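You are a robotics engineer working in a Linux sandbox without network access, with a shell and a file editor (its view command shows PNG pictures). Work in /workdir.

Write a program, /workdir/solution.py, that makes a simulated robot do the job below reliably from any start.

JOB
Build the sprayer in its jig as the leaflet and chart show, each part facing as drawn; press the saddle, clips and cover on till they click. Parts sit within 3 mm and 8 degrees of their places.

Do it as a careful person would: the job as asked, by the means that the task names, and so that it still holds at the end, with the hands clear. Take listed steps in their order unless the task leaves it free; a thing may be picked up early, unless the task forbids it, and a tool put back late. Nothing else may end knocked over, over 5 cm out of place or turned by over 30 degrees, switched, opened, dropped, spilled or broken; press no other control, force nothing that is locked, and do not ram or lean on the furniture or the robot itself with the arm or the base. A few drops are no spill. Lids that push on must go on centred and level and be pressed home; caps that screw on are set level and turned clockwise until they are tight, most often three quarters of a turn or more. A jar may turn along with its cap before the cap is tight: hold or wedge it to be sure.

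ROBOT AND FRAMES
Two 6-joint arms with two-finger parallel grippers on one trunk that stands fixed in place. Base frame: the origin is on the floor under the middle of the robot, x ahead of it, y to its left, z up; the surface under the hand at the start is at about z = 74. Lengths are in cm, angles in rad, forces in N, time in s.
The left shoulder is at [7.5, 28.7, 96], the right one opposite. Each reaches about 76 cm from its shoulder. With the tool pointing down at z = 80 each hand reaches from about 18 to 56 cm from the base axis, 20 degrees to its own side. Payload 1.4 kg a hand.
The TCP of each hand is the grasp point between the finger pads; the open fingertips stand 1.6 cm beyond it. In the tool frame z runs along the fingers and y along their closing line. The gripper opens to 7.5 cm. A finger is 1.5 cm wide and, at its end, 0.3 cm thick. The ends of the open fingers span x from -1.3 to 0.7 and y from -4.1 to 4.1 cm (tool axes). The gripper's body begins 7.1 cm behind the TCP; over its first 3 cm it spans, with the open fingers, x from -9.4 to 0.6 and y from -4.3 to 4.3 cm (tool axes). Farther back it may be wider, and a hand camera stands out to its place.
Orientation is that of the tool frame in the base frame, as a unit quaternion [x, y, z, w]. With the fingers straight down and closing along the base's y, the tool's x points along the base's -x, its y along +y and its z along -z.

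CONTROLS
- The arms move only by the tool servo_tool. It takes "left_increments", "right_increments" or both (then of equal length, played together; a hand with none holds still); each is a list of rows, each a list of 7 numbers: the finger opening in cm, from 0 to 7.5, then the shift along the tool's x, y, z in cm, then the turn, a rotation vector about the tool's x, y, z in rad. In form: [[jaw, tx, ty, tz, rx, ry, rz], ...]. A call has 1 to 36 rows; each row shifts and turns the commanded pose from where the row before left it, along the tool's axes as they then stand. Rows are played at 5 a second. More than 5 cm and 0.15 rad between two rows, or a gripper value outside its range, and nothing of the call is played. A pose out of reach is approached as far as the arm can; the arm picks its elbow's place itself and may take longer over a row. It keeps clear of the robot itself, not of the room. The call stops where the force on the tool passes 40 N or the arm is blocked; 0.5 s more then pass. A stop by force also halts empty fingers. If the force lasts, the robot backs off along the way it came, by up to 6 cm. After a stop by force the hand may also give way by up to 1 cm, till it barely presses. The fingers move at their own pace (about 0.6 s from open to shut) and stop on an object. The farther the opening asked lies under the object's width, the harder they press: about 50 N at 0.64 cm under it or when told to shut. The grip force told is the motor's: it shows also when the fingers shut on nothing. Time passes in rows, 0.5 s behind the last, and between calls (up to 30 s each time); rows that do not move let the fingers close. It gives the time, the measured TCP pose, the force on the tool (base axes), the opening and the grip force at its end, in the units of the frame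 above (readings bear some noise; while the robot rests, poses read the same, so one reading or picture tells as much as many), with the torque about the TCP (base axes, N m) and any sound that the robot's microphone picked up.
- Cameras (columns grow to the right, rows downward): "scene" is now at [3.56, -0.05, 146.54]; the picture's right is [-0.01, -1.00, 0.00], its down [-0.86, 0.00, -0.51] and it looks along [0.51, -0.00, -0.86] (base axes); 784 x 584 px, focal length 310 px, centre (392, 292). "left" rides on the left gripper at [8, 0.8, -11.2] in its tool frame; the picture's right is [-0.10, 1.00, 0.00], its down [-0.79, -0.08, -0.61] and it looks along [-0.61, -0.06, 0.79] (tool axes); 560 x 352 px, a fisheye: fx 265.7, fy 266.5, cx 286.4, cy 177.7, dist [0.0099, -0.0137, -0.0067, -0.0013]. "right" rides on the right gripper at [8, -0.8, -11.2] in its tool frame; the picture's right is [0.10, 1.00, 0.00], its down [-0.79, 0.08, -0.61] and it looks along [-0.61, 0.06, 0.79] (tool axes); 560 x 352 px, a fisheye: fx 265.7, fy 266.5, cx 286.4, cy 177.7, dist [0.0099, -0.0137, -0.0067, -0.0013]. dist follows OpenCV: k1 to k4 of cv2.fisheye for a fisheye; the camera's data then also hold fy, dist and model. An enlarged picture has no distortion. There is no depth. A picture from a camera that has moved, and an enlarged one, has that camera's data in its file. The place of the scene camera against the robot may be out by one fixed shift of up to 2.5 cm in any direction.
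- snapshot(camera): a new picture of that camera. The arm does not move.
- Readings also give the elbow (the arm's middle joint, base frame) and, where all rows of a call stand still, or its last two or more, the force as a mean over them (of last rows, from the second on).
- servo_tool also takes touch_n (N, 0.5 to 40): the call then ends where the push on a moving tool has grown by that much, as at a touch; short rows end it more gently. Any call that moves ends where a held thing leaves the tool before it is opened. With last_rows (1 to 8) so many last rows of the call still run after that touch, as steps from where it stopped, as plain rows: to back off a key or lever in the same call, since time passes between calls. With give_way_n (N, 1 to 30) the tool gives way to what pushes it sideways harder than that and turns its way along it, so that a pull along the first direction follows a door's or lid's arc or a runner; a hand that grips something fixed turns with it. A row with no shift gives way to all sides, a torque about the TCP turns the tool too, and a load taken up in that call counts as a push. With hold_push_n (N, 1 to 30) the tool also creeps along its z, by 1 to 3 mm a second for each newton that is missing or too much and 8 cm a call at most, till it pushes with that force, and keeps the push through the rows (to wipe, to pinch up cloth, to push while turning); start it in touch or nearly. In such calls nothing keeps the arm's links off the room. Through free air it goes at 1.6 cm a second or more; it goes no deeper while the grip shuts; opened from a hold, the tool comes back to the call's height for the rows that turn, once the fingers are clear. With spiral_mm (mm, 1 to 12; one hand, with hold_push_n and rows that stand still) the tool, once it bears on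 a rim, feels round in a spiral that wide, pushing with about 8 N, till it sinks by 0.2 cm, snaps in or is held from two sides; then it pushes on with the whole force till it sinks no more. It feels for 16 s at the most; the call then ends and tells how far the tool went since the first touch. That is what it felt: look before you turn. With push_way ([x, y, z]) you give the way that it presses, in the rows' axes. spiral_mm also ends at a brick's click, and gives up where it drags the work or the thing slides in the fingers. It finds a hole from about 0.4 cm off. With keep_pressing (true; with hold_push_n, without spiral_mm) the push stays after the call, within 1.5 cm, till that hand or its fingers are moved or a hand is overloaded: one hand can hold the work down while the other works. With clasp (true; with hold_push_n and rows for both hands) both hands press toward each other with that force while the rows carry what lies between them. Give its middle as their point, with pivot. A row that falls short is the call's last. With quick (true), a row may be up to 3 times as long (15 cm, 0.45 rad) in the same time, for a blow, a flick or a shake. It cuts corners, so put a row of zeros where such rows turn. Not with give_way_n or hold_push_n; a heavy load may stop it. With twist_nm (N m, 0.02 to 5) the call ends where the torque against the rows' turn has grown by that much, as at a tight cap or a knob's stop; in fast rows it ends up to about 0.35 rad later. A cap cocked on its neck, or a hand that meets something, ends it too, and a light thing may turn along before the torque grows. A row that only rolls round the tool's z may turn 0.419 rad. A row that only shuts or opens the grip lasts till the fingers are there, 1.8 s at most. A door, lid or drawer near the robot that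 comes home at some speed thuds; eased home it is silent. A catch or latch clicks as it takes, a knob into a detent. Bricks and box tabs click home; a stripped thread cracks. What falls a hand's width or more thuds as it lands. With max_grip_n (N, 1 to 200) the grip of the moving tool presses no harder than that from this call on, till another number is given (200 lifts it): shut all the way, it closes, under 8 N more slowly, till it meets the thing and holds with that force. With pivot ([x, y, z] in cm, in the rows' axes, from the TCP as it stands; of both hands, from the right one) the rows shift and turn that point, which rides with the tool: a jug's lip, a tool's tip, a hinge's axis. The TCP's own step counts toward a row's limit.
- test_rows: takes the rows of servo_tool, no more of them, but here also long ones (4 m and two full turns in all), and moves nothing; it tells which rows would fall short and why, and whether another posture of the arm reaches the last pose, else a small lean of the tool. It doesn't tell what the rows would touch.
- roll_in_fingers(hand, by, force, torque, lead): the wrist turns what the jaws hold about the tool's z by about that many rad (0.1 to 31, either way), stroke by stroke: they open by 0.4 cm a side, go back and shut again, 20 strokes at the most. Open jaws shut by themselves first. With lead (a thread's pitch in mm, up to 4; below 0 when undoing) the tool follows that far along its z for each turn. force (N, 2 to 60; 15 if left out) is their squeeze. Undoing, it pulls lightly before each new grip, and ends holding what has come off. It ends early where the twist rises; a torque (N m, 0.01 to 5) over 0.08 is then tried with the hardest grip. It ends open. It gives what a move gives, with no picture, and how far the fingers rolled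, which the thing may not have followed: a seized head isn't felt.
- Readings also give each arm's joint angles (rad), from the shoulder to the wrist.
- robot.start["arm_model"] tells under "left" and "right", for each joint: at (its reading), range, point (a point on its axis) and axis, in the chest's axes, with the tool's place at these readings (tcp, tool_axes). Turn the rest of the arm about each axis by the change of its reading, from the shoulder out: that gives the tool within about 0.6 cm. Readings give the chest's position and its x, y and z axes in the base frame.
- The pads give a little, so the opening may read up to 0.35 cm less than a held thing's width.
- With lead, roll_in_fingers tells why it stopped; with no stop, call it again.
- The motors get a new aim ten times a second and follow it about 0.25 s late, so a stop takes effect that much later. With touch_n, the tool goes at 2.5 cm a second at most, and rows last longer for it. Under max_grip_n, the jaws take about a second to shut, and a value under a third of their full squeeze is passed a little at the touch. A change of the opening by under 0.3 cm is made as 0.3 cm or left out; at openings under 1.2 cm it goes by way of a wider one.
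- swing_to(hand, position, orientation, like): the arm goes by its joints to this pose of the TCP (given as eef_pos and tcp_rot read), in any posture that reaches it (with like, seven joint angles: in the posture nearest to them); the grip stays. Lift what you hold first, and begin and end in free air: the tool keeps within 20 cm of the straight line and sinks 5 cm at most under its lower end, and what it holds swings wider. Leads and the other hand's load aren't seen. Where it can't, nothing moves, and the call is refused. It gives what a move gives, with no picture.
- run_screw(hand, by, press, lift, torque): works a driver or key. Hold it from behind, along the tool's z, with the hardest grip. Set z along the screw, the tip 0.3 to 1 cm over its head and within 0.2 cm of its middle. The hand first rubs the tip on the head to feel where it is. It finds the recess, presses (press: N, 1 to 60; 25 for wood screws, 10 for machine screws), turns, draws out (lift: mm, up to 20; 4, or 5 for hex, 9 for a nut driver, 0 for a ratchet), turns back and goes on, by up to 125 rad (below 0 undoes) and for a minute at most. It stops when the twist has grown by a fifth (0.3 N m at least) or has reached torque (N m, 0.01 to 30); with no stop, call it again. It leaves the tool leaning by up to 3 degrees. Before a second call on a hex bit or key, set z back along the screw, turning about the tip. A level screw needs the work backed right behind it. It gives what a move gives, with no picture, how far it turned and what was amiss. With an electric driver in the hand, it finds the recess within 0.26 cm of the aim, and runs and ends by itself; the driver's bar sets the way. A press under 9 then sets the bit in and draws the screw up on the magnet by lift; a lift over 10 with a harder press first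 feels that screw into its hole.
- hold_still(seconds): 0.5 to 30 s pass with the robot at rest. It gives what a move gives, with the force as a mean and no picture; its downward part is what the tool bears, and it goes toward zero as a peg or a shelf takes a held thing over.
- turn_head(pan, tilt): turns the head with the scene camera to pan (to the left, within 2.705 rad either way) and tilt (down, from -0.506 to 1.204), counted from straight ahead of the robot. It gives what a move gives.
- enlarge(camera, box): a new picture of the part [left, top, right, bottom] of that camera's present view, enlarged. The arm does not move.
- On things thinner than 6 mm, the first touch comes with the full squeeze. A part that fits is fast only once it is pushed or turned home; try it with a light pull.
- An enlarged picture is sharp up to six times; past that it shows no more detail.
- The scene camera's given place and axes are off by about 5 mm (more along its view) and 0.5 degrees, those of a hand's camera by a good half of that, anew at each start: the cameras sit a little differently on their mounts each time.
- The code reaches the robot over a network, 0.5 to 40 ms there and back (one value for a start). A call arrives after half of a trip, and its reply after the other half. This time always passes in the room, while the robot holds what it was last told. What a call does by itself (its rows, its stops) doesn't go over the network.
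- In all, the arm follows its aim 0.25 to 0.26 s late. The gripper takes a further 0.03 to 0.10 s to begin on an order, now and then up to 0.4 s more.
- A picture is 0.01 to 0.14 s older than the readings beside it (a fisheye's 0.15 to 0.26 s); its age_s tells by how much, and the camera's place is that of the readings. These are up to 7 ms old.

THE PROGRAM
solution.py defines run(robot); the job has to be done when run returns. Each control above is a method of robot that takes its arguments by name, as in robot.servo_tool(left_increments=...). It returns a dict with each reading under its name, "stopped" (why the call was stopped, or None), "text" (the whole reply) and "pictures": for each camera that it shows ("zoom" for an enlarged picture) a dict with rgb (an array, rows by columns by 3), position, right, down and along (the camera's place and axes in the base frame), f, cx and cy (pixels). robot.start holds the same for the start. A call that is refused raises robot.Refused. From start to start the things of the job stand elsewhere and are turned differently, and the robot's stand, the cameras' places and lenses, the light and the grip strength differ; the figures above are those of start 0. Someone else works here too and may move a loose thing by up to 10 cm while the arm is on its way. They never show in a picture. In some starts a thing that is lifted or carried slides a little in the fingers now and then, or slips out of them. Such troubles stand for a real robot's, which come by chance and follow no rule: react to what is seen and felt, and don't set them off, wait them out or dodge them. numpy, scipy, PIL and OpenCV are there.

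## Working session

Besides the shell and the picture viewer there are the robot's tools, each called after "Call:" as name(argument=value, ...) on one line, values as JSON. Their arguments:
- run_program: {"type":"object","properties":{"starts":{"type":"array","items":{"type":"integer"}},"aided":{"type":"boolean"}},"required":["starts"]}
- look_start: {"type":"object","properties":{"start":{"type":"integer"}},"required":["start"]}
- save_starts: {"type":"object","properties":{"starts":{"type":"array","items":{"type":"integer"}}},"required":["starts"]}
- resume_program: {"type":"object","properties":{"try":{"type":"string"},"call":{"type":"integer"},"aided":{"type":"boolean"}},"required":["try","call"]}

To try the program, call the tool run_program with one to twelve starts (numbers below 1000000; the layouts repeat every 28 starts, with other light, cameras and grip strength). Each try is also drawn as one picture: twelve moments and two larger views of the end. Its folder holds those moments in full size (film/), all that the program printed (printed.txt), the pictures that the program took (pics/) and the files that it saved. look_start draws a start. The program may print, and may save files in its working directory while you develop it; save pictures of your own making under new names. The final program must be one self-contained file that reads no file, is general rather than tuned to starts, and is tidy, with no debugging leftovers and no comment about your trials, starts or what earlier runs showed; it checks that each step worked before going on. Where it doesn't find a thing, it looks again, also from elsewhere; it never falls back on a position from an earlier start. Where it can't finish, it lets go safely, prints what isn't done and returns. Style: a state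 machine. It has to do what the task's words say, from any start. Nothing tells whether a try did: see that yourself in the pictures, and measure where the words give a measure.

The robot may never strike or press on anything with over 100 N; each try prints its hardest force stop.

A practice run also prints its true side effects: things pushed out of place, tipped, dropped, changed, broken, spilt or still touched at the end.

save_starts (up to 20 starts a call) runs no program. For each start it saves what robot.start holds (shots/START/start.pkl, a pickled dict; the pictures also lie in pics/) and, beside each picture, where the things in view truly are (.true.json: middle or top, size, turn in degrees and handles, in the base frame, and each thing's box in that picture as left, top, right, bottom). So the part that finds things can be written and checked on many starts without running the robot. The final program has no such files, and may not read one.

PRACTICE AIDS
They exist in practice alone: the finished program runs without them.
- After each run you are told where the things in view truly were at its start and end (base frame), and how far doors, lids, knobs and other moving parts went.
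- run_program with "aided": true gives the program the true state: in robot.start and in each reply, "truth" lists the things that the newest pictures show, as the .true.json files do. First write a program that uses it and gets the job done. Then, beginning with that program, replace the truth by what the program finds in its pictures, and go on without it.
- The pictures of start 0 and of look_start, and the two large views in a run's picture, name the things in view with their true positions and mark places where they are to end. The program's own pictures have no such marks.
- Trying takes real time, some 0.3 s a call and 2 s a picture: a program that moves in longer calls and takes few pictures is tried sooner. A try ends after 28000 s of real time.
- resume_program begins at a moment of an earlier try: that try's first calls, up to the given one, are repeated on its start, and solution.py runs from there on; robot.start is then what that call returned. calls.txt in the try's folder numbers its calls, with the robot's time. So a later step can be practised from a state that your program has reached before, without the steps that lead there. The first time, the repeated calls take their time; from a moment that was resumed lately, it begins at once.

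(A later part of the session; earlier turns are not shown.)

```bash
cd /workdir; cat src/h_plan.py
```

```text
# ---------------------------------------------------------------- ways to hold a part

Grips = namedtuple('Grips', 'T width cost')
TIP = FINGER[0, 0]
FINGER_CORNERS = np.array([(x, y, z) for z, back, front, _, outer in FINGER[:4] for x in (back, front) for y in (0, outer)])


def patch_points(patches):
    grids = [np.meshgrid(*(np.linspace(lo, hi, 1 + round((hi - lo) / 0.14)) for lo, hi in patch)) for patch in patches]
    return np.vstack([np.stack(grid, -1).reshape(-1, 2) for grid in grids])


@functools.cache
def skin_points(solid):
    """Points along all edges of a solid."""
    step = 0.5 if solid.radius > 8 else 0.25
    counts = 2 + (np.linalg.norm(solid.edges[:, 1] - solid.edges[:, 0], axis=1) / step).astype(int)
    points = np.vstack([np.linspace(a, b, n) for (a, b), n in zip(solid.edges, counts)])
    return points[np.unique(np.rint(1.5 * points / step), axis=0, return_index=True)[1]]


def under_finger(x, z, grow):
    """Whether points lie within a finger's outline, grown by so much."""
    return (z < TIP + grow) & (x < finger_at(z, 2) + grow) & (x > finger_at(z, 1) - 1.3 * grow)


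def finger_places(kind, face, own, weight, width):
    """Good places (x, z, cost) of the TCP on a face; all points are given along the tool's axes."""
    step = 0.8 if kind.large else 0.35
    sideways = np.arange(math.floor(face[:, 0].min() / step), face[:, 0].max() / step + 1.5) * step
    depths = np.arange(face[:, 2].min() + 0.26, min(face[:, 2].max() + 0.8, face[:, 2].min() + 5.5), 0.2) - TIP
    x0, z0 = (a.reshape(-1, 1) for a in np.meshgrid(sideways, depths))
    x, z = face[:, 0] - x0, face[:, 2] - z0
    touch, sure = under_finger(x, z, 0) & (z > -1), under_finger(x, z, -0.22) & (z > -1)
    count = np.maximum(touch.sum(1), 1)
    middle = touch @ face[:, ::2] / count[:, None]
    size = np.sqrt(np.maximum(touch @ (face[:, ::2] ** 2).sum(1) / count - (middle ** 2).sum(1), 1e-4))
    lever = np.linalg.norm(middle - weight[::2], axis=1)
    cost = (0.35 / size + 1.2 * (1 - sure.sum(1) / count) ** 2 + 0.25 * np.abs(middle[:, 1] - z0[:, 0] - 1.0)
            + (0.12 * (lever + abs(weight[1])) if kind.large else 0.5 * lever))
    rows = np.flatnonzero((sure.sum(1) > 1) & (size > 0.17))
    aside = np.abs(own[:, 1]) - width / 2
    near = (aside > 0.03) & (aside < 3.2)
    x, z = own[near, 0] - x0[rows], own[near, 2] - z0[rows]
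    rows = rows[~(under_finger(x, z, 0.12) & (aside[near] < finger_at(z, 4) + 0.55)).any(1)]
    rows = rows[np.argsort(cost[rows])]
    rows = rows[cost[rows] < cost[rows].min(initial=9) + 1.6]
    return [(x0[k, 0], z0[k, 0], cost[k]) for depth in depths for k in rows[z0[rows, 0] == depth][:4]]


@functools.cache
def grips_of(kind):
    """Tool poses in the part's frame that hold it, their widths, and a cost that is low for firm ones."""
    found = []
    for pad, flip, pitch in itertools.product(kind.pads, (1, -1), np.arange(48) * np.pi / 24):
        u, v = np.delete(np.eye(3), pad.axis, 0)
        y, z = flip * np.eye(3)[pad.axis], math.cos(pitch) * u + math.sin(pitch) * v
        if kind.large and z[2] > -0.6:
            continue
        rot, width = np.c_[np.cross(y, z), y, z], pad.span[1] - pad.span[0]
        centre = np.eye(3)[pad.axis] * sum(pad.span) / 2
        points = patch_points(pad.patches) @ [u, v] + centre, skin_points(kind.solid), kind.weight_at
        by_edges = min(kind.solid.hi - kind.solid.lo) < 0.55 and width > 1
        for x, depth, cost in finger_places(kind, *((p - centre) @ rot for p in points), width):
            found.append((pose(rot, centre + rot @ (x, 0, depth)), width, cost + 1.5 * by_edges))
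    return Grips(*map(np.array, zip(*found)))


def finger_cloud(width, spare, points=FINGER_POINTS):
    """Points over the room that both fingers need to open from a width by so much a side."""
    y = width / 2 + points[:, 1] + spare * (points[:, 1] > 0)
    return np.vstack([np.c_[points[:, 0], way * y, points[:, 2]] for way in (-1, 1)])


def crowding(relief, points, levels):
    """For each set of points: infinite where the first margin isn't kept, else a cost for the others."""
    cost = np.where(relief.sunk(points, levels[0][0]) > -levels[0][1], np.inf, 0)
    rows = np.flatnonzero(cost == 0)
    for margin, weight in levels[1:]:
        cost[rows] += weight * np.clip(relief.sunk(points[rows], margin) / margin + 1, 0, 1)
    return cost


def in_chunks(rows):
    return np.array_split(rows, 1 + len(rows) // 1000)


def posture_cost(side, tools, relief):
    """How awkward tool poses are for an arm: its reach, its joints' ends, its camera's view, room for its body."""
    q, slack = inverse(side, tools)
    margin = np.minimum(q - JOINT_LO, JOINT_HI - q).min(-1)
    camera_height = tools[:, 2, :3] @ camera_mount(side)[:3, 3]
    cost = (np.where((slack > 0.7) & (margin > 0.09), 0, np.inf) + 0.25 * np.maximum(0, 3.0 - slack) ** 2
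            + 12 * np.maximum(0, 0.35 - margin) ** 2 + 1.5 * (1 + tools[:, 2, 2]) + 3 * tools[:, 2, 1] ** 2
            + 0.2 * np.maximum(0, 6.5 - camera_height) + 0.06 * np.maximum(0, -side * tools[:, 1, 3] - 8))
    for rows in in_chunks(np.flatnonzero(np.isfinite(cost))):
        cost[rows] += crowding(relief, apply(tools[rows], BODY_POINTS[side]), [(0.5, 0.4), (1.5, 1.2)])
    return cost


def finger_cost(tools, widths, spare, relief, points=FINGER_POINTS):
    """How crowded the fingers are in these tool poses."""
    cost = np.zeros(len(tools))
    for width in np.unique(widths):
        rows = np.flatnonzero(widths == width)
        cost[rows] = crowding(relief, apply(tools[rows], finger_cloud(width, spare, FINGER_CORNERS[:8])), [(0, 0.05)])
        for chunk in in_chunks(rows[cost[rows] == 0]):
            cloud = apply(tools[chunk], finger_cloud(width, spare, points))
            cost[chunk] = crowding(relief, cloud, [(0, 0.05), (0.2, 2.0), (0.5, 0.6)])
    return cost


# ---------------------------------------------------------------- planning a part's way to its seat

Move = namedtuple('Move', 'side grip width source target seats cost')
ARMS = (1, -1)
PICK_SPARE, RELEASE_SPARE = 0.4, 0.22
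REGRIP_COST, GOOD_ENOUGH = 3.0, 7.0


def least(values, groups, count):
    """The least of the values in each numbered group, along the last axis."""
    out = np.full(values.shape[:-1] + (count,), np.inf)
    for row, source in zip(out.reshape(-1, count), values.reshape(len(out.reshape(-1, count)), -1)):
        np.minimum.at(row, groups, source)
    return out


class Place:
    """Poses of a part that would all do, each at an extra cost, and the wanted grips that come from above."""

    def __init__(self, kind, poses, extras=0.0, wanted=True):
        grips, ups = grips_of(kind), poses[:, 2, :3].T
        fit = (grips.T[:, :3, 2] @ ups < -0.55) & (np.abs(grips.T[:, :3, 1] @ ups) < 0.72)
        self.grip, self.variant = np.nonzero(fit & np.reshape(wanted, (-1, 1)))
        self.poses, self.count = poses, len(grips.T)
        self.tools, self.widths = poses[self.variant] @ grips.T[self.grip], grips.width[self.grip]
        self.entries = np.tile(np.broadcast_to(extras, len(poses))[self.variant], (2, 1))

    def rate(self, relief, spare):
        """The cost of holding the part here, by arm and grip."""
        self.entries += [posture_cost(side, self.tools, relief) for side in ARMS]
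        rows = np.flatnonzero(np.isfinite(self.entries).any(0))
        self.entries[:, rows] += finger_cost(self.tools[rows], self.widths[rows], spare, relief)
        return least(self.entries, self.grip, self.count)

    def pose_for(self, arm, grip):
        rows = np.flatnonzero(self.grip == grip)
        return self.poses[self.variant[rows[self.entries[arm, rows].argmin()]]]


class Stand(Place):
    """A way to lie on a level surface, to be tried quickly at many stations; like grips are tried as one."""

    def __init__(self, kind, poses, extras, spare):
        super().__init__(kind, poses, extras)
        self.extras = extras
        room = finger_cost(shifted(self.tools, TABLE_Z * EZ), self.widths, spare, Relief(), FINGER_CORNERS)
        rows = np.flatnonzero(np.isfinite(room))
        self.grip, self.own = self.grip[rows], self.entries[0, rows] + room[rows]
        looks = np.rint(np.c_[self.tools[rows, :3, 1] * 9, self.tools[rows, :3, 2] * 12, self.tools[rows, :2, 3] / 3])
        _, first, self.group = np.unique(looks, axis=0, return_index=True, return_inverse=True)
        self.tools, self.group = self.tools[rows[first]], self.group.ravel()
        self.variant = self.widths = self.entries = None

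    def postures(self, arm, groups, stations, relief):
        tools = (stations[:, None] @ self.tools[groups]).reshape(-1, 4, 4)
        return posture_cost(ARMS[arm], tools, relief).reshape(len(stations), len(groups))

    def by_station(self, grip_costs, stations, relief):
        """The least cost at each station, given what each arm and grip costs elsewhere."""
        best = np.full(len(stations), np.inf)
        for arm, costs in enumerate(least(self.own + grip_costs[:, self.grip], self.group, len(self.tools))):
            groups = np.flatnonzero(np.isfinite(costs))
            groups = groups[np.argsort(costs[groups])[:200]]
            best = np.minimum(best, (self.postures(arm, groups, stations, relief) + costs[groups]).min(1, initial=np.inf))
        return best

    def by_grip(self, station_costs, stations, relief):
        """The least cost of each arm and grip, given what each station costs afterwards."""
        rows = np.argsort(station_costs)[:80]
        groups = np.arange(len(self.tools))
        costs = np.array([(self.postures(arm, groups, stations[rows], relief) + station_costs[rows, None]).min(0, initial=np.inf)
                          for arm in (0, 1)])
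        return least(self.own + costs[:, self.group], self.grip, self.count)


@functools.lru_cache(2)
def stands_of(kind):
    """For each steady way to lie: how the part may be put down so, and how taken up."""
    stands = []
    for lie in kind.lies:
        rest = kind.lying(lie)
        corners, weight = apply(rest, kind.solid.corners), apply(rest, kind.weight_at)
        foot = cv2.convexHull(corners[corners[:, 2] < 0.03, :2].astype(np.float32))
        footing = cv2.pointPolygonTest(foot, tuple(weight[:2].tolist()), True) / weight[2]
        rolls = kind.round_axis is not None and abs(lie[2, kind.round_axis]) < 0.5
        if footing > 0.25 or rolls or kind.large:
            leans = [np.eye(3)] + [spin(axis, way * 0.2) for axis in (0, 1) for way in (-1, 1)
                                   if footing > 0.5 and kind.round_axis is None and not kind.large]
            put = np.concatenate([kind.lying(lean @ lie) @ kind.twins for lean in leans])
            extras = np.repeat([0.0] + [1.2] * (len(leans) - 1), len(kind.twins)) + 1.0 * (footing < 0.4 and not rolls)
            stands.append((Stand(kind, put, extras, PICK_SPARE), Stand(kind, rest @ kind.twins, 0.0, PICK_SPARE)))
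    return [(put, take) for put, take in stands if len(put.tools) and len(take.tools)]


def stations_for(kind, bench, relief, parking):
    """Frames on free level spots, turned every way; for parking, away from the jig."""
    step = 4.0 if kind.large else 1.0
    spots = np.stack(np.meshgrid(np.arange(24, 62, step), np.arange(-50, 50, step), TABLE_Z), -1).reshape(-1, 3)
    turns = pose(rz(np.arange(24) * np.pi / 12))
    if kind.large:
        stations = (pose(at=spots)[:, None] @ turns).reshape(-1, 4, 4)
        feet = apply(stations, skin_points(kind.solid)[::12])
        free = (relief.under(feet, 1.5).max(1) < TABLE_Z + 0.1) & (bench.on_table(feet).min(1) > 1)
        return stations[free][::1 + free.sum() // 400]
    radius = round(kind.reach + 1.2, 1)
    spots[:, 2] = relief.under(spots, radius)
    free = (spots[:, 2] - relief.under(spots, -radius) < 0.1) & (spots[:, 2] < TABLE_Z + 1.1)
    free &= bench.on_table(spots) > radius + 1.5
    if parking:
        free &= (np.abs(apply(inv(bench.jig), spots)[:, :2]) > (11.3 + radius, 13.1 + radius)).any(1)
    spots = spots[free]
    merit = (sum(2.0 * (relief.under(spots, radius + more) < spots[:, 2] + 1.1) for more in (1.5, 3.0))
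             - 0.12 * np.abs(spots[:, 0] - 38) - 0.04 * np.abs(spots[:, 1]))
    chosen = []
    for spot in spots[np.argsort(-merit)]:
        if len(chosen) < 10 and all(norm(spot - other) > 8 for other in chosen):
            chosen.append(spot)
    return (pose(at=np.reshape(chosen, (-1, 1, 3))) @ turns).reshape(-1, 4, 4)


def seat_place(part, bench):
    """Where the hand may let go of a part: in its seat, or a little above it."""
    kind, seat = part.kind, bench.seat(part)
    rises = [kind.entry] if kind.snaps and not kind.large else [0.0] if kind.large else [0.0, 0.15, 0.3]
    rises += [0.45, 0.6] * (kind is JET)
    poses = np.concatenate([shifted(seat, rise * EZ) @ kind.twins for rise in rises])
    return Place(kind, poses, np.repeat(5 * (np.array(rises) - rises[0]), len(kind.twins)))


def plan_move(part, bench, penalties, held=None, before=()):
    """The next move of a part toward its seat, by way of free spots if need be; None if there is none.

    penalties adds to the cost of each arm and grip. With held, a pair of arm and pose of the tool in the
    part's frame, the part is in that hand already. With before, these parts are to be built in first,
    and the part only gets out of their way.
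    """
    kind, grips = part.kind, grips_of(part.kind)
    now = bench.relief([part])
    later = bench.relief([part, *before], before) if before else now
    source = Place(kind, part.T @ kind.twins)
    start = source.rate(now, PICK_SPARE) + grips.cost + penalties
    if not np.isfinite(start).any():
        return None

    def cheapest(place, costs, seats, more=0.0):
        arm, grip = np.unravel_index((start + costs).argmin(), start.shape)
        total = start[arm, grip] + costs[arm, grip] + more
        if np.isfinite(total):
            return [Move(ARMS[arm], grips.T[grip], grips.width[grip], source.pose_for(arm, grip),
                         place.pose_for(arm, grip), seats, total)]
        return []

    seat = seat_place(part, bench)
    onward = seat.rate(later, RELEASE_SPARE)
    moves = [] if before else cheapest(seat, onward, True)
    if moves and moves[0].cost < GOOD_ENOUGH:
        return moves[0]
    both = bench.relief([part], before) if before else now
    stations = stations_for(kind, bench, both, bool(before))
    for _ in range(3 if len(stations) else 0):
        onward = onward + grips.cost + REGRIP_COST
        ahead = [(put, take, take.by_station(onward, stations, later)) for put, take in stands_of(kind)]
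        ahead = [entry for entry in ahead if np.isfinite(entry[2]).any()]
        trials = []
        for put, take, rest in ahead:
            rows = np.flatnonzero(np.isfinite(rest))
            totals = put.by_station(start, stations[rows], now) + rest[rows]
            trials += [(total, stations[k], put, take) for total, k in zip(totals, rows) if np.isfinite(total)]
        tried = []
        for total, station, put, take in sorted(trials, key=lambda trial: trial[0]):
            if len(tried) > 11 or total > min([move.cost for move in moves], default=np.inf) - 0.3:
                break
            if sum(norm(station[:3, 3] - other[:3, 3]) < 1 for other in tried) < 3:
                tried.append(station)
                leaving = Place(kind, station @ take.poses, wanted=np.isfinite(onward).any(0))
                arriving = Place(kind, station @ put.poses, put.extras, np.isfinite(start).any(0))
                moves += cheapest(arriving, arriving.rate(now, PICK_SPARE), False,
                                  (leaving.rate(later, PICK_SPARE) + onward).min())
        if moves or not ahead:
            break
        onward = np.min([put.by_grip(rest, stations, later) for put, _, rest in ahead], 0)
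    return min(moves, key=lambda move: move.cost, default=None)
```

```bash
cd /workdir; cat src/i_hand.py src/j_job.py
```

```text
# ---------------------------------------------------------------- moving an arm and looking with its camera

# For each joint: its backlash, how far its friction lets it trail its command, and its stiffness in N cm.
PLAY = np.array([0.002, 0, 0, 0, 0.002, 0])
TRAIL = np.array([0.002, 0.0065, 0.005, 0.004, 0.004, 0.003])
STIFFNESS = np.array([8000, 8000, 8000, 1000, 1000, 1000])
WIDE_OPEN = 7.5


class Stopped(Exception):
    """A move did not run to its end."""


class Arm:
    """One arm. Its poses are true ones, as far as the calibration of its joints and its camera goes."""

    def __init__(self, robot, name):
        self.robot, self.name, self.side = robot, name, SIDES[name]
        self.offsets, self.mount = np.zeros(6), camera_mount(self.side)
        lens = robot.start['pictures'][name]
        self.lens = lens['f'], np.array([lens['cx'], lens['cy']]), np.array(lens['rgb'].shape[1::-1])
        self.links = None
        self.read(robot.start)
        self.command = self.motors
        self.jaw, self.parked, self.heard = WIDE_OPEN, False, ''

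    def read(self, reply):
        """Takes the joint angles, refined by the finer reading of the tool's place."""
        angles = np.delete(reply[self.name + '_joint angles'], 2)
        place = np.array(reply[self.name + '_eef_pos'])
        J = jacobian(self.side, angles, place)[:3]
        miss = place - forward(self.side, angles)[:3, 3]
        self.motors = angles + J.T @ np.linalg.solve(J @ J.T + 200 * np.eye(3), miss)
        self.links = self.motors if self.links is None else np.clip(self.links, self.motors - PLAY, self.motors + PLAY)
        self.gap, self.force = reply[self.name + '_finger_gap'], np.array(reply[self.name + '_contact_force'])

    @property
    def joints(self):
        return self.links + self.offsets

    @property
    def T(self):
        return forward(self.side, self.joints)

    def send(self, rows, **options):
        for first in range(0, len(rows), 36):
            reply = self.robot.servo_tool(**{self.name + '_increments': rows[first:first + 36]}, **options)
            self.read(reply)
            self.heard += str(reply.get('sound', ''))
            if reply['stopped']:
                self.command = self.motors
                raise Stopped(reply['stopped'])

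    def play(self, commands, pace, rest=1):
        """Commands the motors through these angles, easing in and out, at up to pace cm a row."""
        commands = np.vstack([self.command, commands])
        tools = forward(self.side, commands)
        cost = [max(norm(step[:3, 3]) / pace, norm(rotvec(step)) / min(0.12, 0.06 * pace), 1e-6)
                for step in inv(tools[:-1]) @ tools[1:]]
        marks, count = np.r_[0, np.cumsum(cost)], math.ceil(sum(cost))
        speeds = np.r_[0.3, 0.7, np.ones(count - 2), 0.7, 0.3] if count > 1 else np.ones(1)
        times = np.r_[0, np.cumsum(speeds)] * marks[-1] / speeds.sum()
        tools = forward(self.side, np.stack([np.interp(times, marks, angles) for angles in commands.T], 1))
        rows = [[self.jaw, *step[:3, 3].tolist(), *rotvec(step).tolist()] for step in inv(tools[:-1]) @ tools[1:]]
        self.command, self.parked = commands[-1], False
        self.send(rows + [[self.jaw] + [0.0] * 6] * rest)

    def follow(self, waypoints, pace):
        """Moves the joints through these angles; each first takes up its backlash and its friction."""
        lead = self.motors - self.links + np.clip(self.command - self.motors, -TRAIL, TRAIL)
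        commands, last = [], self.joints
        for joints in waypoints:
            lead = np.where(np.abs(joints - last) > 2e-4, np.sign(joints - last) * (TRAIL + 0.8 * PLAY), lead)
            commands += [last - self.offsets + lead] * (not commands) + [joints - self.offsets + lead]
            last = joints
        self.play(commands, pace)

    def relax(self):
        """Takes back whatever push the command still has."""
        self.play([self.motors + np.clip(self.command - self.motors, -TRAIL, TRAIL)], 1.0, 0)

    def line(self, goal, pace=1.2):
        """Moves the tool in a straight line."""
        start = self.T
        tools = np.array([blend(start, goal, f) for f in np.linspace(0, 1, 2 + int(norm((goal - start)[:3, 3])))[1:]])
        self.follow(inverse(self.side, tools)[0], pace)

    def wrist_turn(self, shift, yaw=0.0):
        """The turn of the last three joints that shifts the tool over the table and turns it about the vertical."""
        J = jacobian(self.side, self.joints, self.T[:3, 3])[[0, 1, 5], 3:] * [[1], [1], [8]]
        return np.r_[0, 0, 0, np.linalg.solve(J.T @ J + 2 * np.eye(3), J.T @ [shift[0], shift[1], 8 * yaw])]

    def settle(self, goal, within=0.05, height=0.15):
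        """Corrects the tool's place till it is at the goal; the last bit is left to the wrist."""
        for _ in range(5):
            error = twist_between(self.T, goal, goal[:3, 3])
            if abs(error[2]) > height or norm(error[:2]) > 0.35 or norm(error[3:5]) > 0.025:
                self.line(goal)
            elif norm(error[:2]) > within or abs(error[5]) > 0.008:
                self.follow([self.joints + self.wrist_turn(error, error[5])], 1.0)
            else:
                return

    def reach(self, goal, within=0.05, height=0.15):
        self.line(goal)
        self.settle(goal, within, height)

    def travel(self, goal, relief, load=np.zeros((0, 3)), clearance=2.0):
        """Swings to a pose by the joints, lifting the hand and its load over what stands in the way."""
        fingers = [finger_cloud(gap, 0, FINGER_CORNERS) for gap in (self.gap, self.jaw)]
        cloud = np.vstack([BODY_POINTS[self.side], *fingers, load])
        share = np.linspace(0, 1, 61)[:, None]
        direct = forward(self.side, self.joints + share * (inverse(self.side, goal)[0] - self.joints))
        inward = unit((shoulder(self.side) - direct[:, :3, 3]) * (1, 1, 0)) * np.sin(np.pi * share)
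        routes = []
        for pull in (0, 5, 10, 15):
            tools = shifted(direct, pull * inward)
            lift = np.maximum(0, relief.sunk(apply(tools, cloud), 1.2) + clearance)
            routes.append((lift.max() + 0.2 * pull, tools, lift))
        _, tools, lift = min(routes, key=lambda route: route[0])
        height = np.pad(tools[:, 2, 3] + lift, 1, 'edge')
        height = np.max([height[:-2], height[1:-1], height[2:]], 0)
        tools[:, 2, 3] = np.minimum(np.maximum.accumulate(height), np.maximum.accumulate(height[::-1])[::-1])
        self.follow(inverse(self.side, np.concatenate([tools, [goal]]))[0], 3.0 if len(load) else 4.2)

    def park(self, relief):
        """Moves the hand out of the other's way and out of the scene camera's view."""
        if not self.parked:
            self.travel(pose(DOWN, (24, 58 * self.side, 100)), relief, clearance=4.0)
            self.parked = True

    def set_jaw(self, opening, force=None):
        self.jaw = float(np.clip(opening, 0, WIDE_OPEN))
        self.send([[self.jaw] + [0.0] * 6] * 3, **({'max_grip_n': force} if force else {}))

    def push(self, force, point, pace=0.8):
        """Sets the command as far beyond the present one as it takes to press on a point with this force."""
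        torques = jacobian(self.side, self.joints, point)[:3].T @ force
        self.play(self.command + np.linspace(0, 1, 5)[1:, None] * torques / STIFFNESS, pace, 2)

    def hand(self):
        return hand_solid(max(self.gap, 0)), self.T

    def camera(self):
        return self.T @ self.mount

    def look(self, point, radius, others):
        """An enlarged view of what lies within a radius of a point, with the things known to be in it."""
        to = apply(inv(self.camera()), point)
        f, centre, size = self.lens
        half = np.array([f * min(0.62, math.atan(radius / norm(to))), 10])
        centre = np.clip(centre + f * angle_between(to, EZ) * unit(to[:2]), half, size - half)
        box = np.rint(np.r_[centre - half, centre + half]).astype(int).tolist()
        view = View.of(self.robot.enlarge(camera=self.name, box=box)['pictures']['zoom'])
        view.T, view.others = self.camera(), others + [self.hand()]
        return view


# ---------------------------------------------------------------- calibration

Glimpse = namedtuple('Glimpse', 'arm links whiten camera')


class Calibration:
    """Finds the joints' offsets, the cameras' mounts and the jig's place from views of the jig and the fingers."""
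    POSTURES = [(15, 0, 0, 12), (5, 0, 55, 11), (20, 0, -60, 10), (35, 0, 10, 8), (0, 18, -35, 8), (25, -15, 85, 8),
                (30, 15, -90, 8), (-10, -15, 15, 8), (25, 0, 35, 9), (25, 0, -30, 9), (40, 0, 60, 9), (40, 0, -60, 9)]
    DOUBT = np.r_[np.tile(np.repeat([0.035, 0.25, 0.006], [6, 3, 3]), 2), 2.0, 2.0, 0.015]

    def __init__(self, arms, bench):
        self.arms, self.bench, self.first_guess = arms, bench, bench.jig
        self.jig_views, self.finger_views = [], []
        self.unknowns = np.zeros(len(self.DOUBT))

    def viewpoints(self, arm):
        """Poses over the jig, turned many ways, from which the hand's camera looks at it."""
        for tilt, roll, yaw, height in self.POSTURES:
            middle = self.bench.jig[:3, 3]
            heading = math.atan2(*(middle - shoulder(arm.side))[1::-1])
            rot = rz(heading) @ ry(-tilt * DEG) @ rx(arm.side * roll * DEG) @ rz(arm.side * yaw * DEG) @ DOWN
            camera = pose(rot, height * EZ) @ camera_mount(arm.side)
            aim = camera[:3, 3] - camera[:3, 2] * camera[2, 3] / camera[2, 2]
            T = pose(rot, middle - 0.7 * aim + height * EZ)
            q, slack = inverse(arm.side, T)
            if slack > 1.5 and np.minimum(q - JOINT_LO, JOINT_HI - q).min() > 0.12:
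                yield T

    def observe(self, arm):
        """Measures the jig and the fingers from where the arm stands; tells whether the jig was found."""
        jig = self.bench.jig
        view = arm.look(jig[:3, 3], 15, [(TABLE, pose()), (JIG, jig)])
        hand, view.others = view.others[2], [view.others[0], view.others[2]]
        small, tcp = view.cut(np.zeros(2), view.size, 0.5), arm.T[:3, 3]
        fit = fit_pose(JIG, jig, [small], spread(2.5, 0.08), reach=1.5, pivot=tcp, search=3.5, most=400)
        for reach, picture in ((0.6, small), (0.2, view)):
            fit = fit_pose(JIG, fit.T, [picture], spread(2.5, 0.08), reach=reach, pivot=tcp)
        if fit.score < 0.45:
            return False
        self.jig_views.append(Glimpse(arm, arm.links, self.whitener(fit, 0.05, 0.002), inv(fit.T) @ view.T))
        view.others = [(TABLE, pose()), (JIG, fit.T)]
        fit = fit_pose(*hand, [view], spread(0.4, 0.02), reach=0.25, pivot=tcp, search=0.6)
        if fit.score > 0.5 and fit.count > 20:
            self.finger_views.append(Glimpse(arm, arm.links, self.whitener(fit, 0.1, 0.03), inv(fit.T) @ view.T))
        self.solve()
        return True

    @staticmethod
    def whitener(fit, shift, rot):
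        return np.linalg.inv(np.linalg.cholesky(np.linalg.inv(fit.info) + np.linalg.inv(spread(shift, rot))))

    def adopt(self, unknowns):
        for arm, own in zip(self.arms.values(), unknowns[:24].reshape(2, 12)):
            arm.offsets, arm.mount = own[:6], camera_mount(arm.side) @ pose(turn(own[9:]), own[6:9])
        self.bench.jig = moved(self.first_guess, np.r_[unknowns[24:26], 0, 0, 0, unknowns[26]], self.first_guess[:3, 3])

    def misfits(self, unknowns):
        self.adopt(unknowns)
        rows = []
        for views in (self.jig_views, self.finger_views):
            for arm, links, whiten, camera in views:
                tool = forward(arm.side, links + arm.offsets)
                seen = (self.bench.jig if views is self.jig_views else tool) @ camera
                rows.append(whiten @ twist_between(tool @ arm.mount, seen, tool[:3, 3]))
        return np.array(rows)

    def solve(self):
        weights = 1.0
        for _ in range(3):
            misfits = self.misfits(self.unknowns)
            slopes = np.stack([((self.misfits(self.unknowns + 0.01 * step) - misfits) * weights).ravel() / 0.01
                               for step in np.diag(self.DOUBT)], 1)
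            change = np.linalg.solve(slopes.T @ slopes + np.eye(len(self.DOUBT)),
                                     -slopes.T @ (misfits * weights).ravel() - self.unknowns / self.DOUBT)
            self.unknowns = self.unknowns + change * self.DOUBT
            weights = 1 / np.sqrt(1 + (self.misfits(self.unknowns) ** 2).sum(1, keepdims=True) / 25)


# ---------------------------------------------------------------- the job

GRIP_FORCE = 30


def backed_off(tool, by, up=0.0):
    return shifted(tool, up * EZ - by * tool[:3, 2])


def grip_depth(part, grip):
    """How far the tool has to back off till its fingers are clear of the part."""
    points = apply(inv(grip), skin_points(part.solid))
    near = (np.abs(points[:, 1]) < 4.5) & (points[:, 0] < 1.0) & (points[:, 0] > finger_at(points[:, 2], 1) - 0.4)
    return TIP + 0.5 - points[near, 2].min(initial=0.0)


class Job:
    """The state machine. Each state is a method that returns the next state."""

    def __init__(self, robot):
        self.robot, self.bench = robot, Bench()
        self.arms = {side: Arm(robot, name) for name, side in SIDES.items()}
        self.part, self.before = None, ()
        self.move = self.arm = self.grip = self.target = None
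        self.penalties, self.tries = {}, Counter()

    def run(self, state):
        while state is not None:
            checkpoint(self, state)  #dev
            try:
                state = state()
            except Stopped as stop:
                note('STOPPED', stop, self.robot.last['text'][:300])  #dev
                state = self.give_up

    def allowed(self, what, times):
        """Counts a try at something for the present part, and tells whether it is still within its number."""
        self.tries[self.part and self.part.name, what] += 1
        return self.tries[self.part and self.part.name, what] <= times

    def overview(self):
        """A sharp picture of the whole table, with both hands out of the way."""
        relief = self.bench.relief()
        for arm in self.arms.values():
            arm.park(relief)
        wide = self.robot.snapshot(camera='scene')['pictures']['scene']
        size = np.array(wide['rgb'].shape[1::-1])
        corners = [[size / 2 + np.array([(i, j), (i + 1, j + 1)]) * size * wide['f'] / 1760 for i in range(-2, 2)]
                   for j in (-1, 0)]
        tiles = [[self.robot.enlarge(camera='scene', box=box.ravel().tolist())['pictures']['zoom'] for box in row]
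                 for row in corners]
        view = View.of(dict(tiles[0][0], rgb=np.vstack([np.hstack([tile['rgb'] for tile in row]) for row in tiles])))
        view.T = View.of(wide).T
        return view

    def set_up(self):
        bench = self.bench
        self.robot.turn_head(pan=0.0, tilt=1.0)
        view = self.overview()
        if not bench.find_jig(view):
            return self.give_up
        calibration = Calibration(self.arms, bench)
        for arm in self.arms.values():
            arm.jaw, found = 4.0, 0
            for T in calibration.viewpoints(arm):
                if found < 7:
                    arm.travel(T, bench.relief(), clearance=3.0)
                    found += calibration.observe(arm)
                    note('cal', arm.name, found, len(calibration.finger_views), bench.jig[:2, 3], np.abs(calibration.misfits(calibration.unknowns)).max())  #dev
            arm.park(bench.relief())
        note('calibration', calibration.unknowns[:12], calibration.unknowns[12:], (calibration.misfits(calibration.unknowns) ** 2).sum(1).round())  #dev
        bench.survey(view)
        note_bench(self, view)  #dev
        return self.choose

    def choose(self):
        bench = self.bench
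        todo = [part for part in bench.parts if not part.built]
        if not todo:
            return self.finish
        self.part, self.before = todo[0], ()
        if self.part is bench.shell:
            room = Relief([(SHELL.solid, bench.seat(bench.shell))])
            for i, part in enumerate(todo[1:-1], 1):
                if part.T is not None and (room.under(apply(part.T, part.solid.corners), 2.5) > TABLE_Z + 0.1).any():
                    self.part, self.before = part, todo[:i]
                    break
        return self.search if self.part.T is None else self.plan

    def search(self):
        if not self.allowed('search', 4):
            return self.give_up
        view = self.overview()
        self.bench.survey(view)
        note_bench(self, view)  #dev
        return self.choose

    def plan(self):
        if not self.allowed('plan', 12):
            return self.give_up
        self.move = plan_move(self.part, self.bench, self.penalties.get(self.part.name, 0), before=self.before)
        note_move(self)  #dev
        if self.move is None:
            return self.search
        self.arm, self.grip, self.target = self.arms[self.move.side], self.move.grip, self.move.target
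        return self.approach

    def sighted(self, T, search):
        """Where the hand's camera sees the loose part that should be at T; None if it isn't near."""
        part, arm, bench = self.part, self.arm, self.bench
        if part.kind.large:
            view = arm.look(blend(arm.T, T, 0.5)[:3, 3], 13, bench.backdrop([part]))
            fit = fit_pose(part.solid, T, [view], spread((0.6, 0.6, 0.2), (0.01, 0.01, 0.04)), 0.4, search=search)
            seen = Sighting(fit.score, fit.T)
        else:
            view = arm.look(T[:3, 3], 2 * part.kind.reach + 1.5, bench.backdrop([part]))
            seen = sight(part.kind, view, T[:3, 3], bench.ground(), 0.15, T)
        note_fit(self, 'sight', view, part, T, seen.T, seen.quality)  #dev
        return part.kind.nearest_twin(seen.T, T) if seen.quality > 0.3 else None

    def approach(self):
        part, arm, bench, source = self.part, self.arm, self.bench, self.move.source
        relief, depth = bench.relief(), grip_depth(part, self.grip)
        self.arms[-arm.side].park(relief)
        arm.jaw = min(WIDE_OPEN, self.move.width + 2 * PICK_SPARE)
        arm.travel(backed_off(source @ self.grip, depth + 2.5, 1.0), relief)
        for last in (False, True):
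            seen = self.sighted(source, 1.0)
            if seen is None:
                part.T = None
                return self.search
            shift, angle = part.kind.apart(seen, self.move.source)
            part.T = source = seen
            if shift > 0.7 or angle > 0.2:
                return self.plan
            arm.reach(backed_off(source @ self.grip, 0 if last else depth), *((0.08, 0.1) if last else (0.3, 0.4)))
            note('reach', twist_between(arm.T, backed_off(source @ self.grip, 0 if last else depth), arm.T[:3, 3])[:3])  #dev
        return self.grasp

    def grasp(self):
        part, arm = self.part, self.arm
        self.grip = inv(part.kind.nearest_twin(part.T, self.move.source)) @ arm.T
        arm.set_jaw(0, GRIP_FORCE)
        note('gap', arm.gap, self.move.width, 'F', arm.force)  #dev
        if not -0.5 < arm.gap - self.move.width < 0.3:
            return self.let_go
        arm.line(shifted(arm.T, 2.5 * EZ))
        return self.carry if self.measure_grip(self.look_at_load(), 0.6) else self.let_go

    def held(self):
        return self.arm.T @ inv(self.grip)

    def look_at_load(self):
        part, arm = self.part, self.arm
        middle = blend(arm.T, self.held(), 0.5 if part.kind.large else 1)[:3, 3]
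        return arm.look(middle, 13 if part.kind.large else max(4.5, part.kind.reach + 1.5), self.bench.backdrop([part]))

    def measure_grip(self, view, search=0.0):
        """Measures how the part lies in the fingers, and tells whether it is there."""
        part, arm, T = self.part, self.arm, self.held()
        info = spread((0.15, 0.08, 0.15), (0.04, 0.1, 0.04), arm.T)
        fit = fit_pose(part.solid, T, [view], info, 0.3, arm.T[:3, 3], search)
        note_fit(self, 'held', view, part, T, fit.T, fit.score)  #dev
        if fit.score > 0.35:
            self.grip = inv(fit.T) @ arm.T
        return fit.score > 0.35

    def measure_target(self, view):
        """Measures where the seat is, as this arm sees it."""
        bench = self.bench
        base, T = (bench.shell, bench.shell.T) if bench.shell.built else (None, bench.jig)
        solid, others = SHELL.solid if base else JIG, view.others
        view.others = [thing for thing in others if thing[0] is not solid] + [(self.part.solid, self.held())]
        expected = self.target @ inv(self.move.target) @ T
        fit = fit_pose(solid, expected, [view], spread(0.3, 0.01), 0.25, self.arm.T[:3, 3], 0.4)
        note_fit(self, 'base', view, base, expected, fit.T, fit.score, solid)  #dev
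        view.others = others
        if fit.score > 0.3:
            self.target = fit.T @ inv(T) @ self.move.target
        return fit.score > 0.3

    def carry(self):
        part, arm = self.part, self.arm
        rise = part.kind.entry + 1.5 if self.move.seats else 1.5
        arm.travel(shifted(self.target, rise * EZ) @ self.grip, self.bench.relief([part]),
                   apply(inv(self.grip), skin_points(part.solid)[::3]))
        return self.align if self.move.seats else self.put_down

    def seat_error(self, rise=0.0):
        """The twist that would take the held part to its target, or so far above it."""
        held = self.held()
        return twist_between(held, self.part.kind.nearest_twin(shifted(self.target, rise * EZ), held), held[:3, 3])

    def align(self):
        """Brings the part just over the mouth of its seat."""
        part, arm = self.part, self.arm
        rise = 0.35 + max(0.0, self.bench.seat(part)[2, 3] + part.kind.entry - self.move.target[2, 3])
        for _ in range(4):
            view = self.look_at_load()
            if not (self.measure_grip(view, 0.3) and self.measure_target(view)):
                return self.give_up
            error = self.seat_error(rise)
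            note('align', error[:3], error[3:] / DEG)  #dev
            arm.settle(moved(arm.T, error, self.held()[:3, 3]), 0.04, 0.25)
            note('  left', self.seat_error(rise)[:3], self.seat_error(rise)[3:] / DEG)  #dev
            if norm(error[:2]) < 0.15 and abs(error[2]) < 0.4 and norm(error[3:]) * part.kind.reach < 0.25:
                break
        return self.insert

    def insert(self):
        part, arm = self.part, self.arm
        arm.line(shifted(arm.T, (self.seat_error()[2] - 0.1) * EZ), 0.4)
        note('down', self.seat_error()[:3], arm.force)  #dev
        for _ in range(2):
            if self.seat_error()[2] < -0.03:
                arm.push(-2.0 * EZ, arm.T[:3, 3])
                note('push', self.seat_error()[:3], arm.force)  #dev
        view = self.look_at_load()
        self.measure_grip(view, 0.3)
        self.measure_target(view)
        note('inserted', self.seat_error()[:3], self.seat_error()[3:] / DEG, arm.heard)  #dev
        return self.release

    def put_down(self):
        part, arm = self.part, self.arm
        if not self.measure_grip(self.look_at_load(), 0.3):
            return self.give_up
        T = part.kind.nearest_twin(self.target @ self.move.grip @ inv(self.grip), self.target)
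        level = part.kind.levelled(T)[0] if part.kind.levelled(self.target)[1] < 0.05 else T
        floor = apply(self.target, part.solid.corners)[:, 2].min()
        goal = part.kind.lying(level[:3, :3], (*level[:2, 3], floor)) @ inv(T) @ self.target @ self.move.grip
        arm.reach(shifted(goal, 0.5 * EZ), 0.3, 0.3)
        arm.line(shifted(goal, -0.2 * EZ), 0.5)
        note('down', twist_between(arm.T, goal, goal[:3, 3]), arm.force)  #dev
        return self.release

    def release(self):
        part, arm = self.part, self.arm
        part.T, tool = self.held(), arm.T
        arm.relax()
        arm.set_jaw(self.move.width + 2 * (RELEASE_SPARE if self.move.seats else PICK_SPARE))
        note('released', arm.gap, twist_between(tool, arm.T, tool[:3, 3]))  #dev
        depth = grip_depth(part, self.grip)
        arm.line(backed_off(tool, depth), 0.8)
        arm.line(backed_off(tool, depth + 1.5, 1.0))
        return self.check if self.move.seats else self.relocate

    def relocate(self):
        part = self.part
        part.T = self.sighted(part.T, 1.0)
        return self.choose

    def let_go(self):
        arm = self.arm
        tool = arm.T
        arm.set_jaw(max(arm.gap, self.move.width) + 2 * PICK_SPARE)
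        arm.line(backed_off(tool, 4, 1.0))
        self.part.T = None
        return self.search

    def check(self):
        part, arm, bench = self.part, self.arm, self.bench
        seat = bench.seat(part)
        view = arm.look(blend(arm.T, seat, 0.7 if part.kind.large else 1)[:3, 3], 14 if part.kind.large else 5, bench.backdrop([part]))
        fit = fit_pose(part.solid, part.T, [view], spread(0.2, 0.06), 0.3, search=0.5)
        note_fit(self, 'placed', view, part, part.T, fit.T, fit.score)  #dev
        self.grip = inv(fit.T) @ arm.T
        self.measure_target(view)
        part.T = self.move.target @ inv(self.target) @ fit.T
        note('CHECK', part.name, twist_between(seat, part.kind.nearest_twin(part.T, seat), seat[:3, 3]))  #dev
        part.built = True
        if part is not bench.shell:
            part.T = seat
        return self.choose

    def finish(self):
        for arm in self.arms.values():
            arm.park(self.bench.relief())

    def give_up(self):
        print('Not done:', ', '.join(part.name for part in self.bench.parts if not part.built))


def run(robot):
    robot = Recorder(robot)  #dev
    if resumed(robot): return  #dev
    job = Job(robot)
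    job.run(job.set_up)
```

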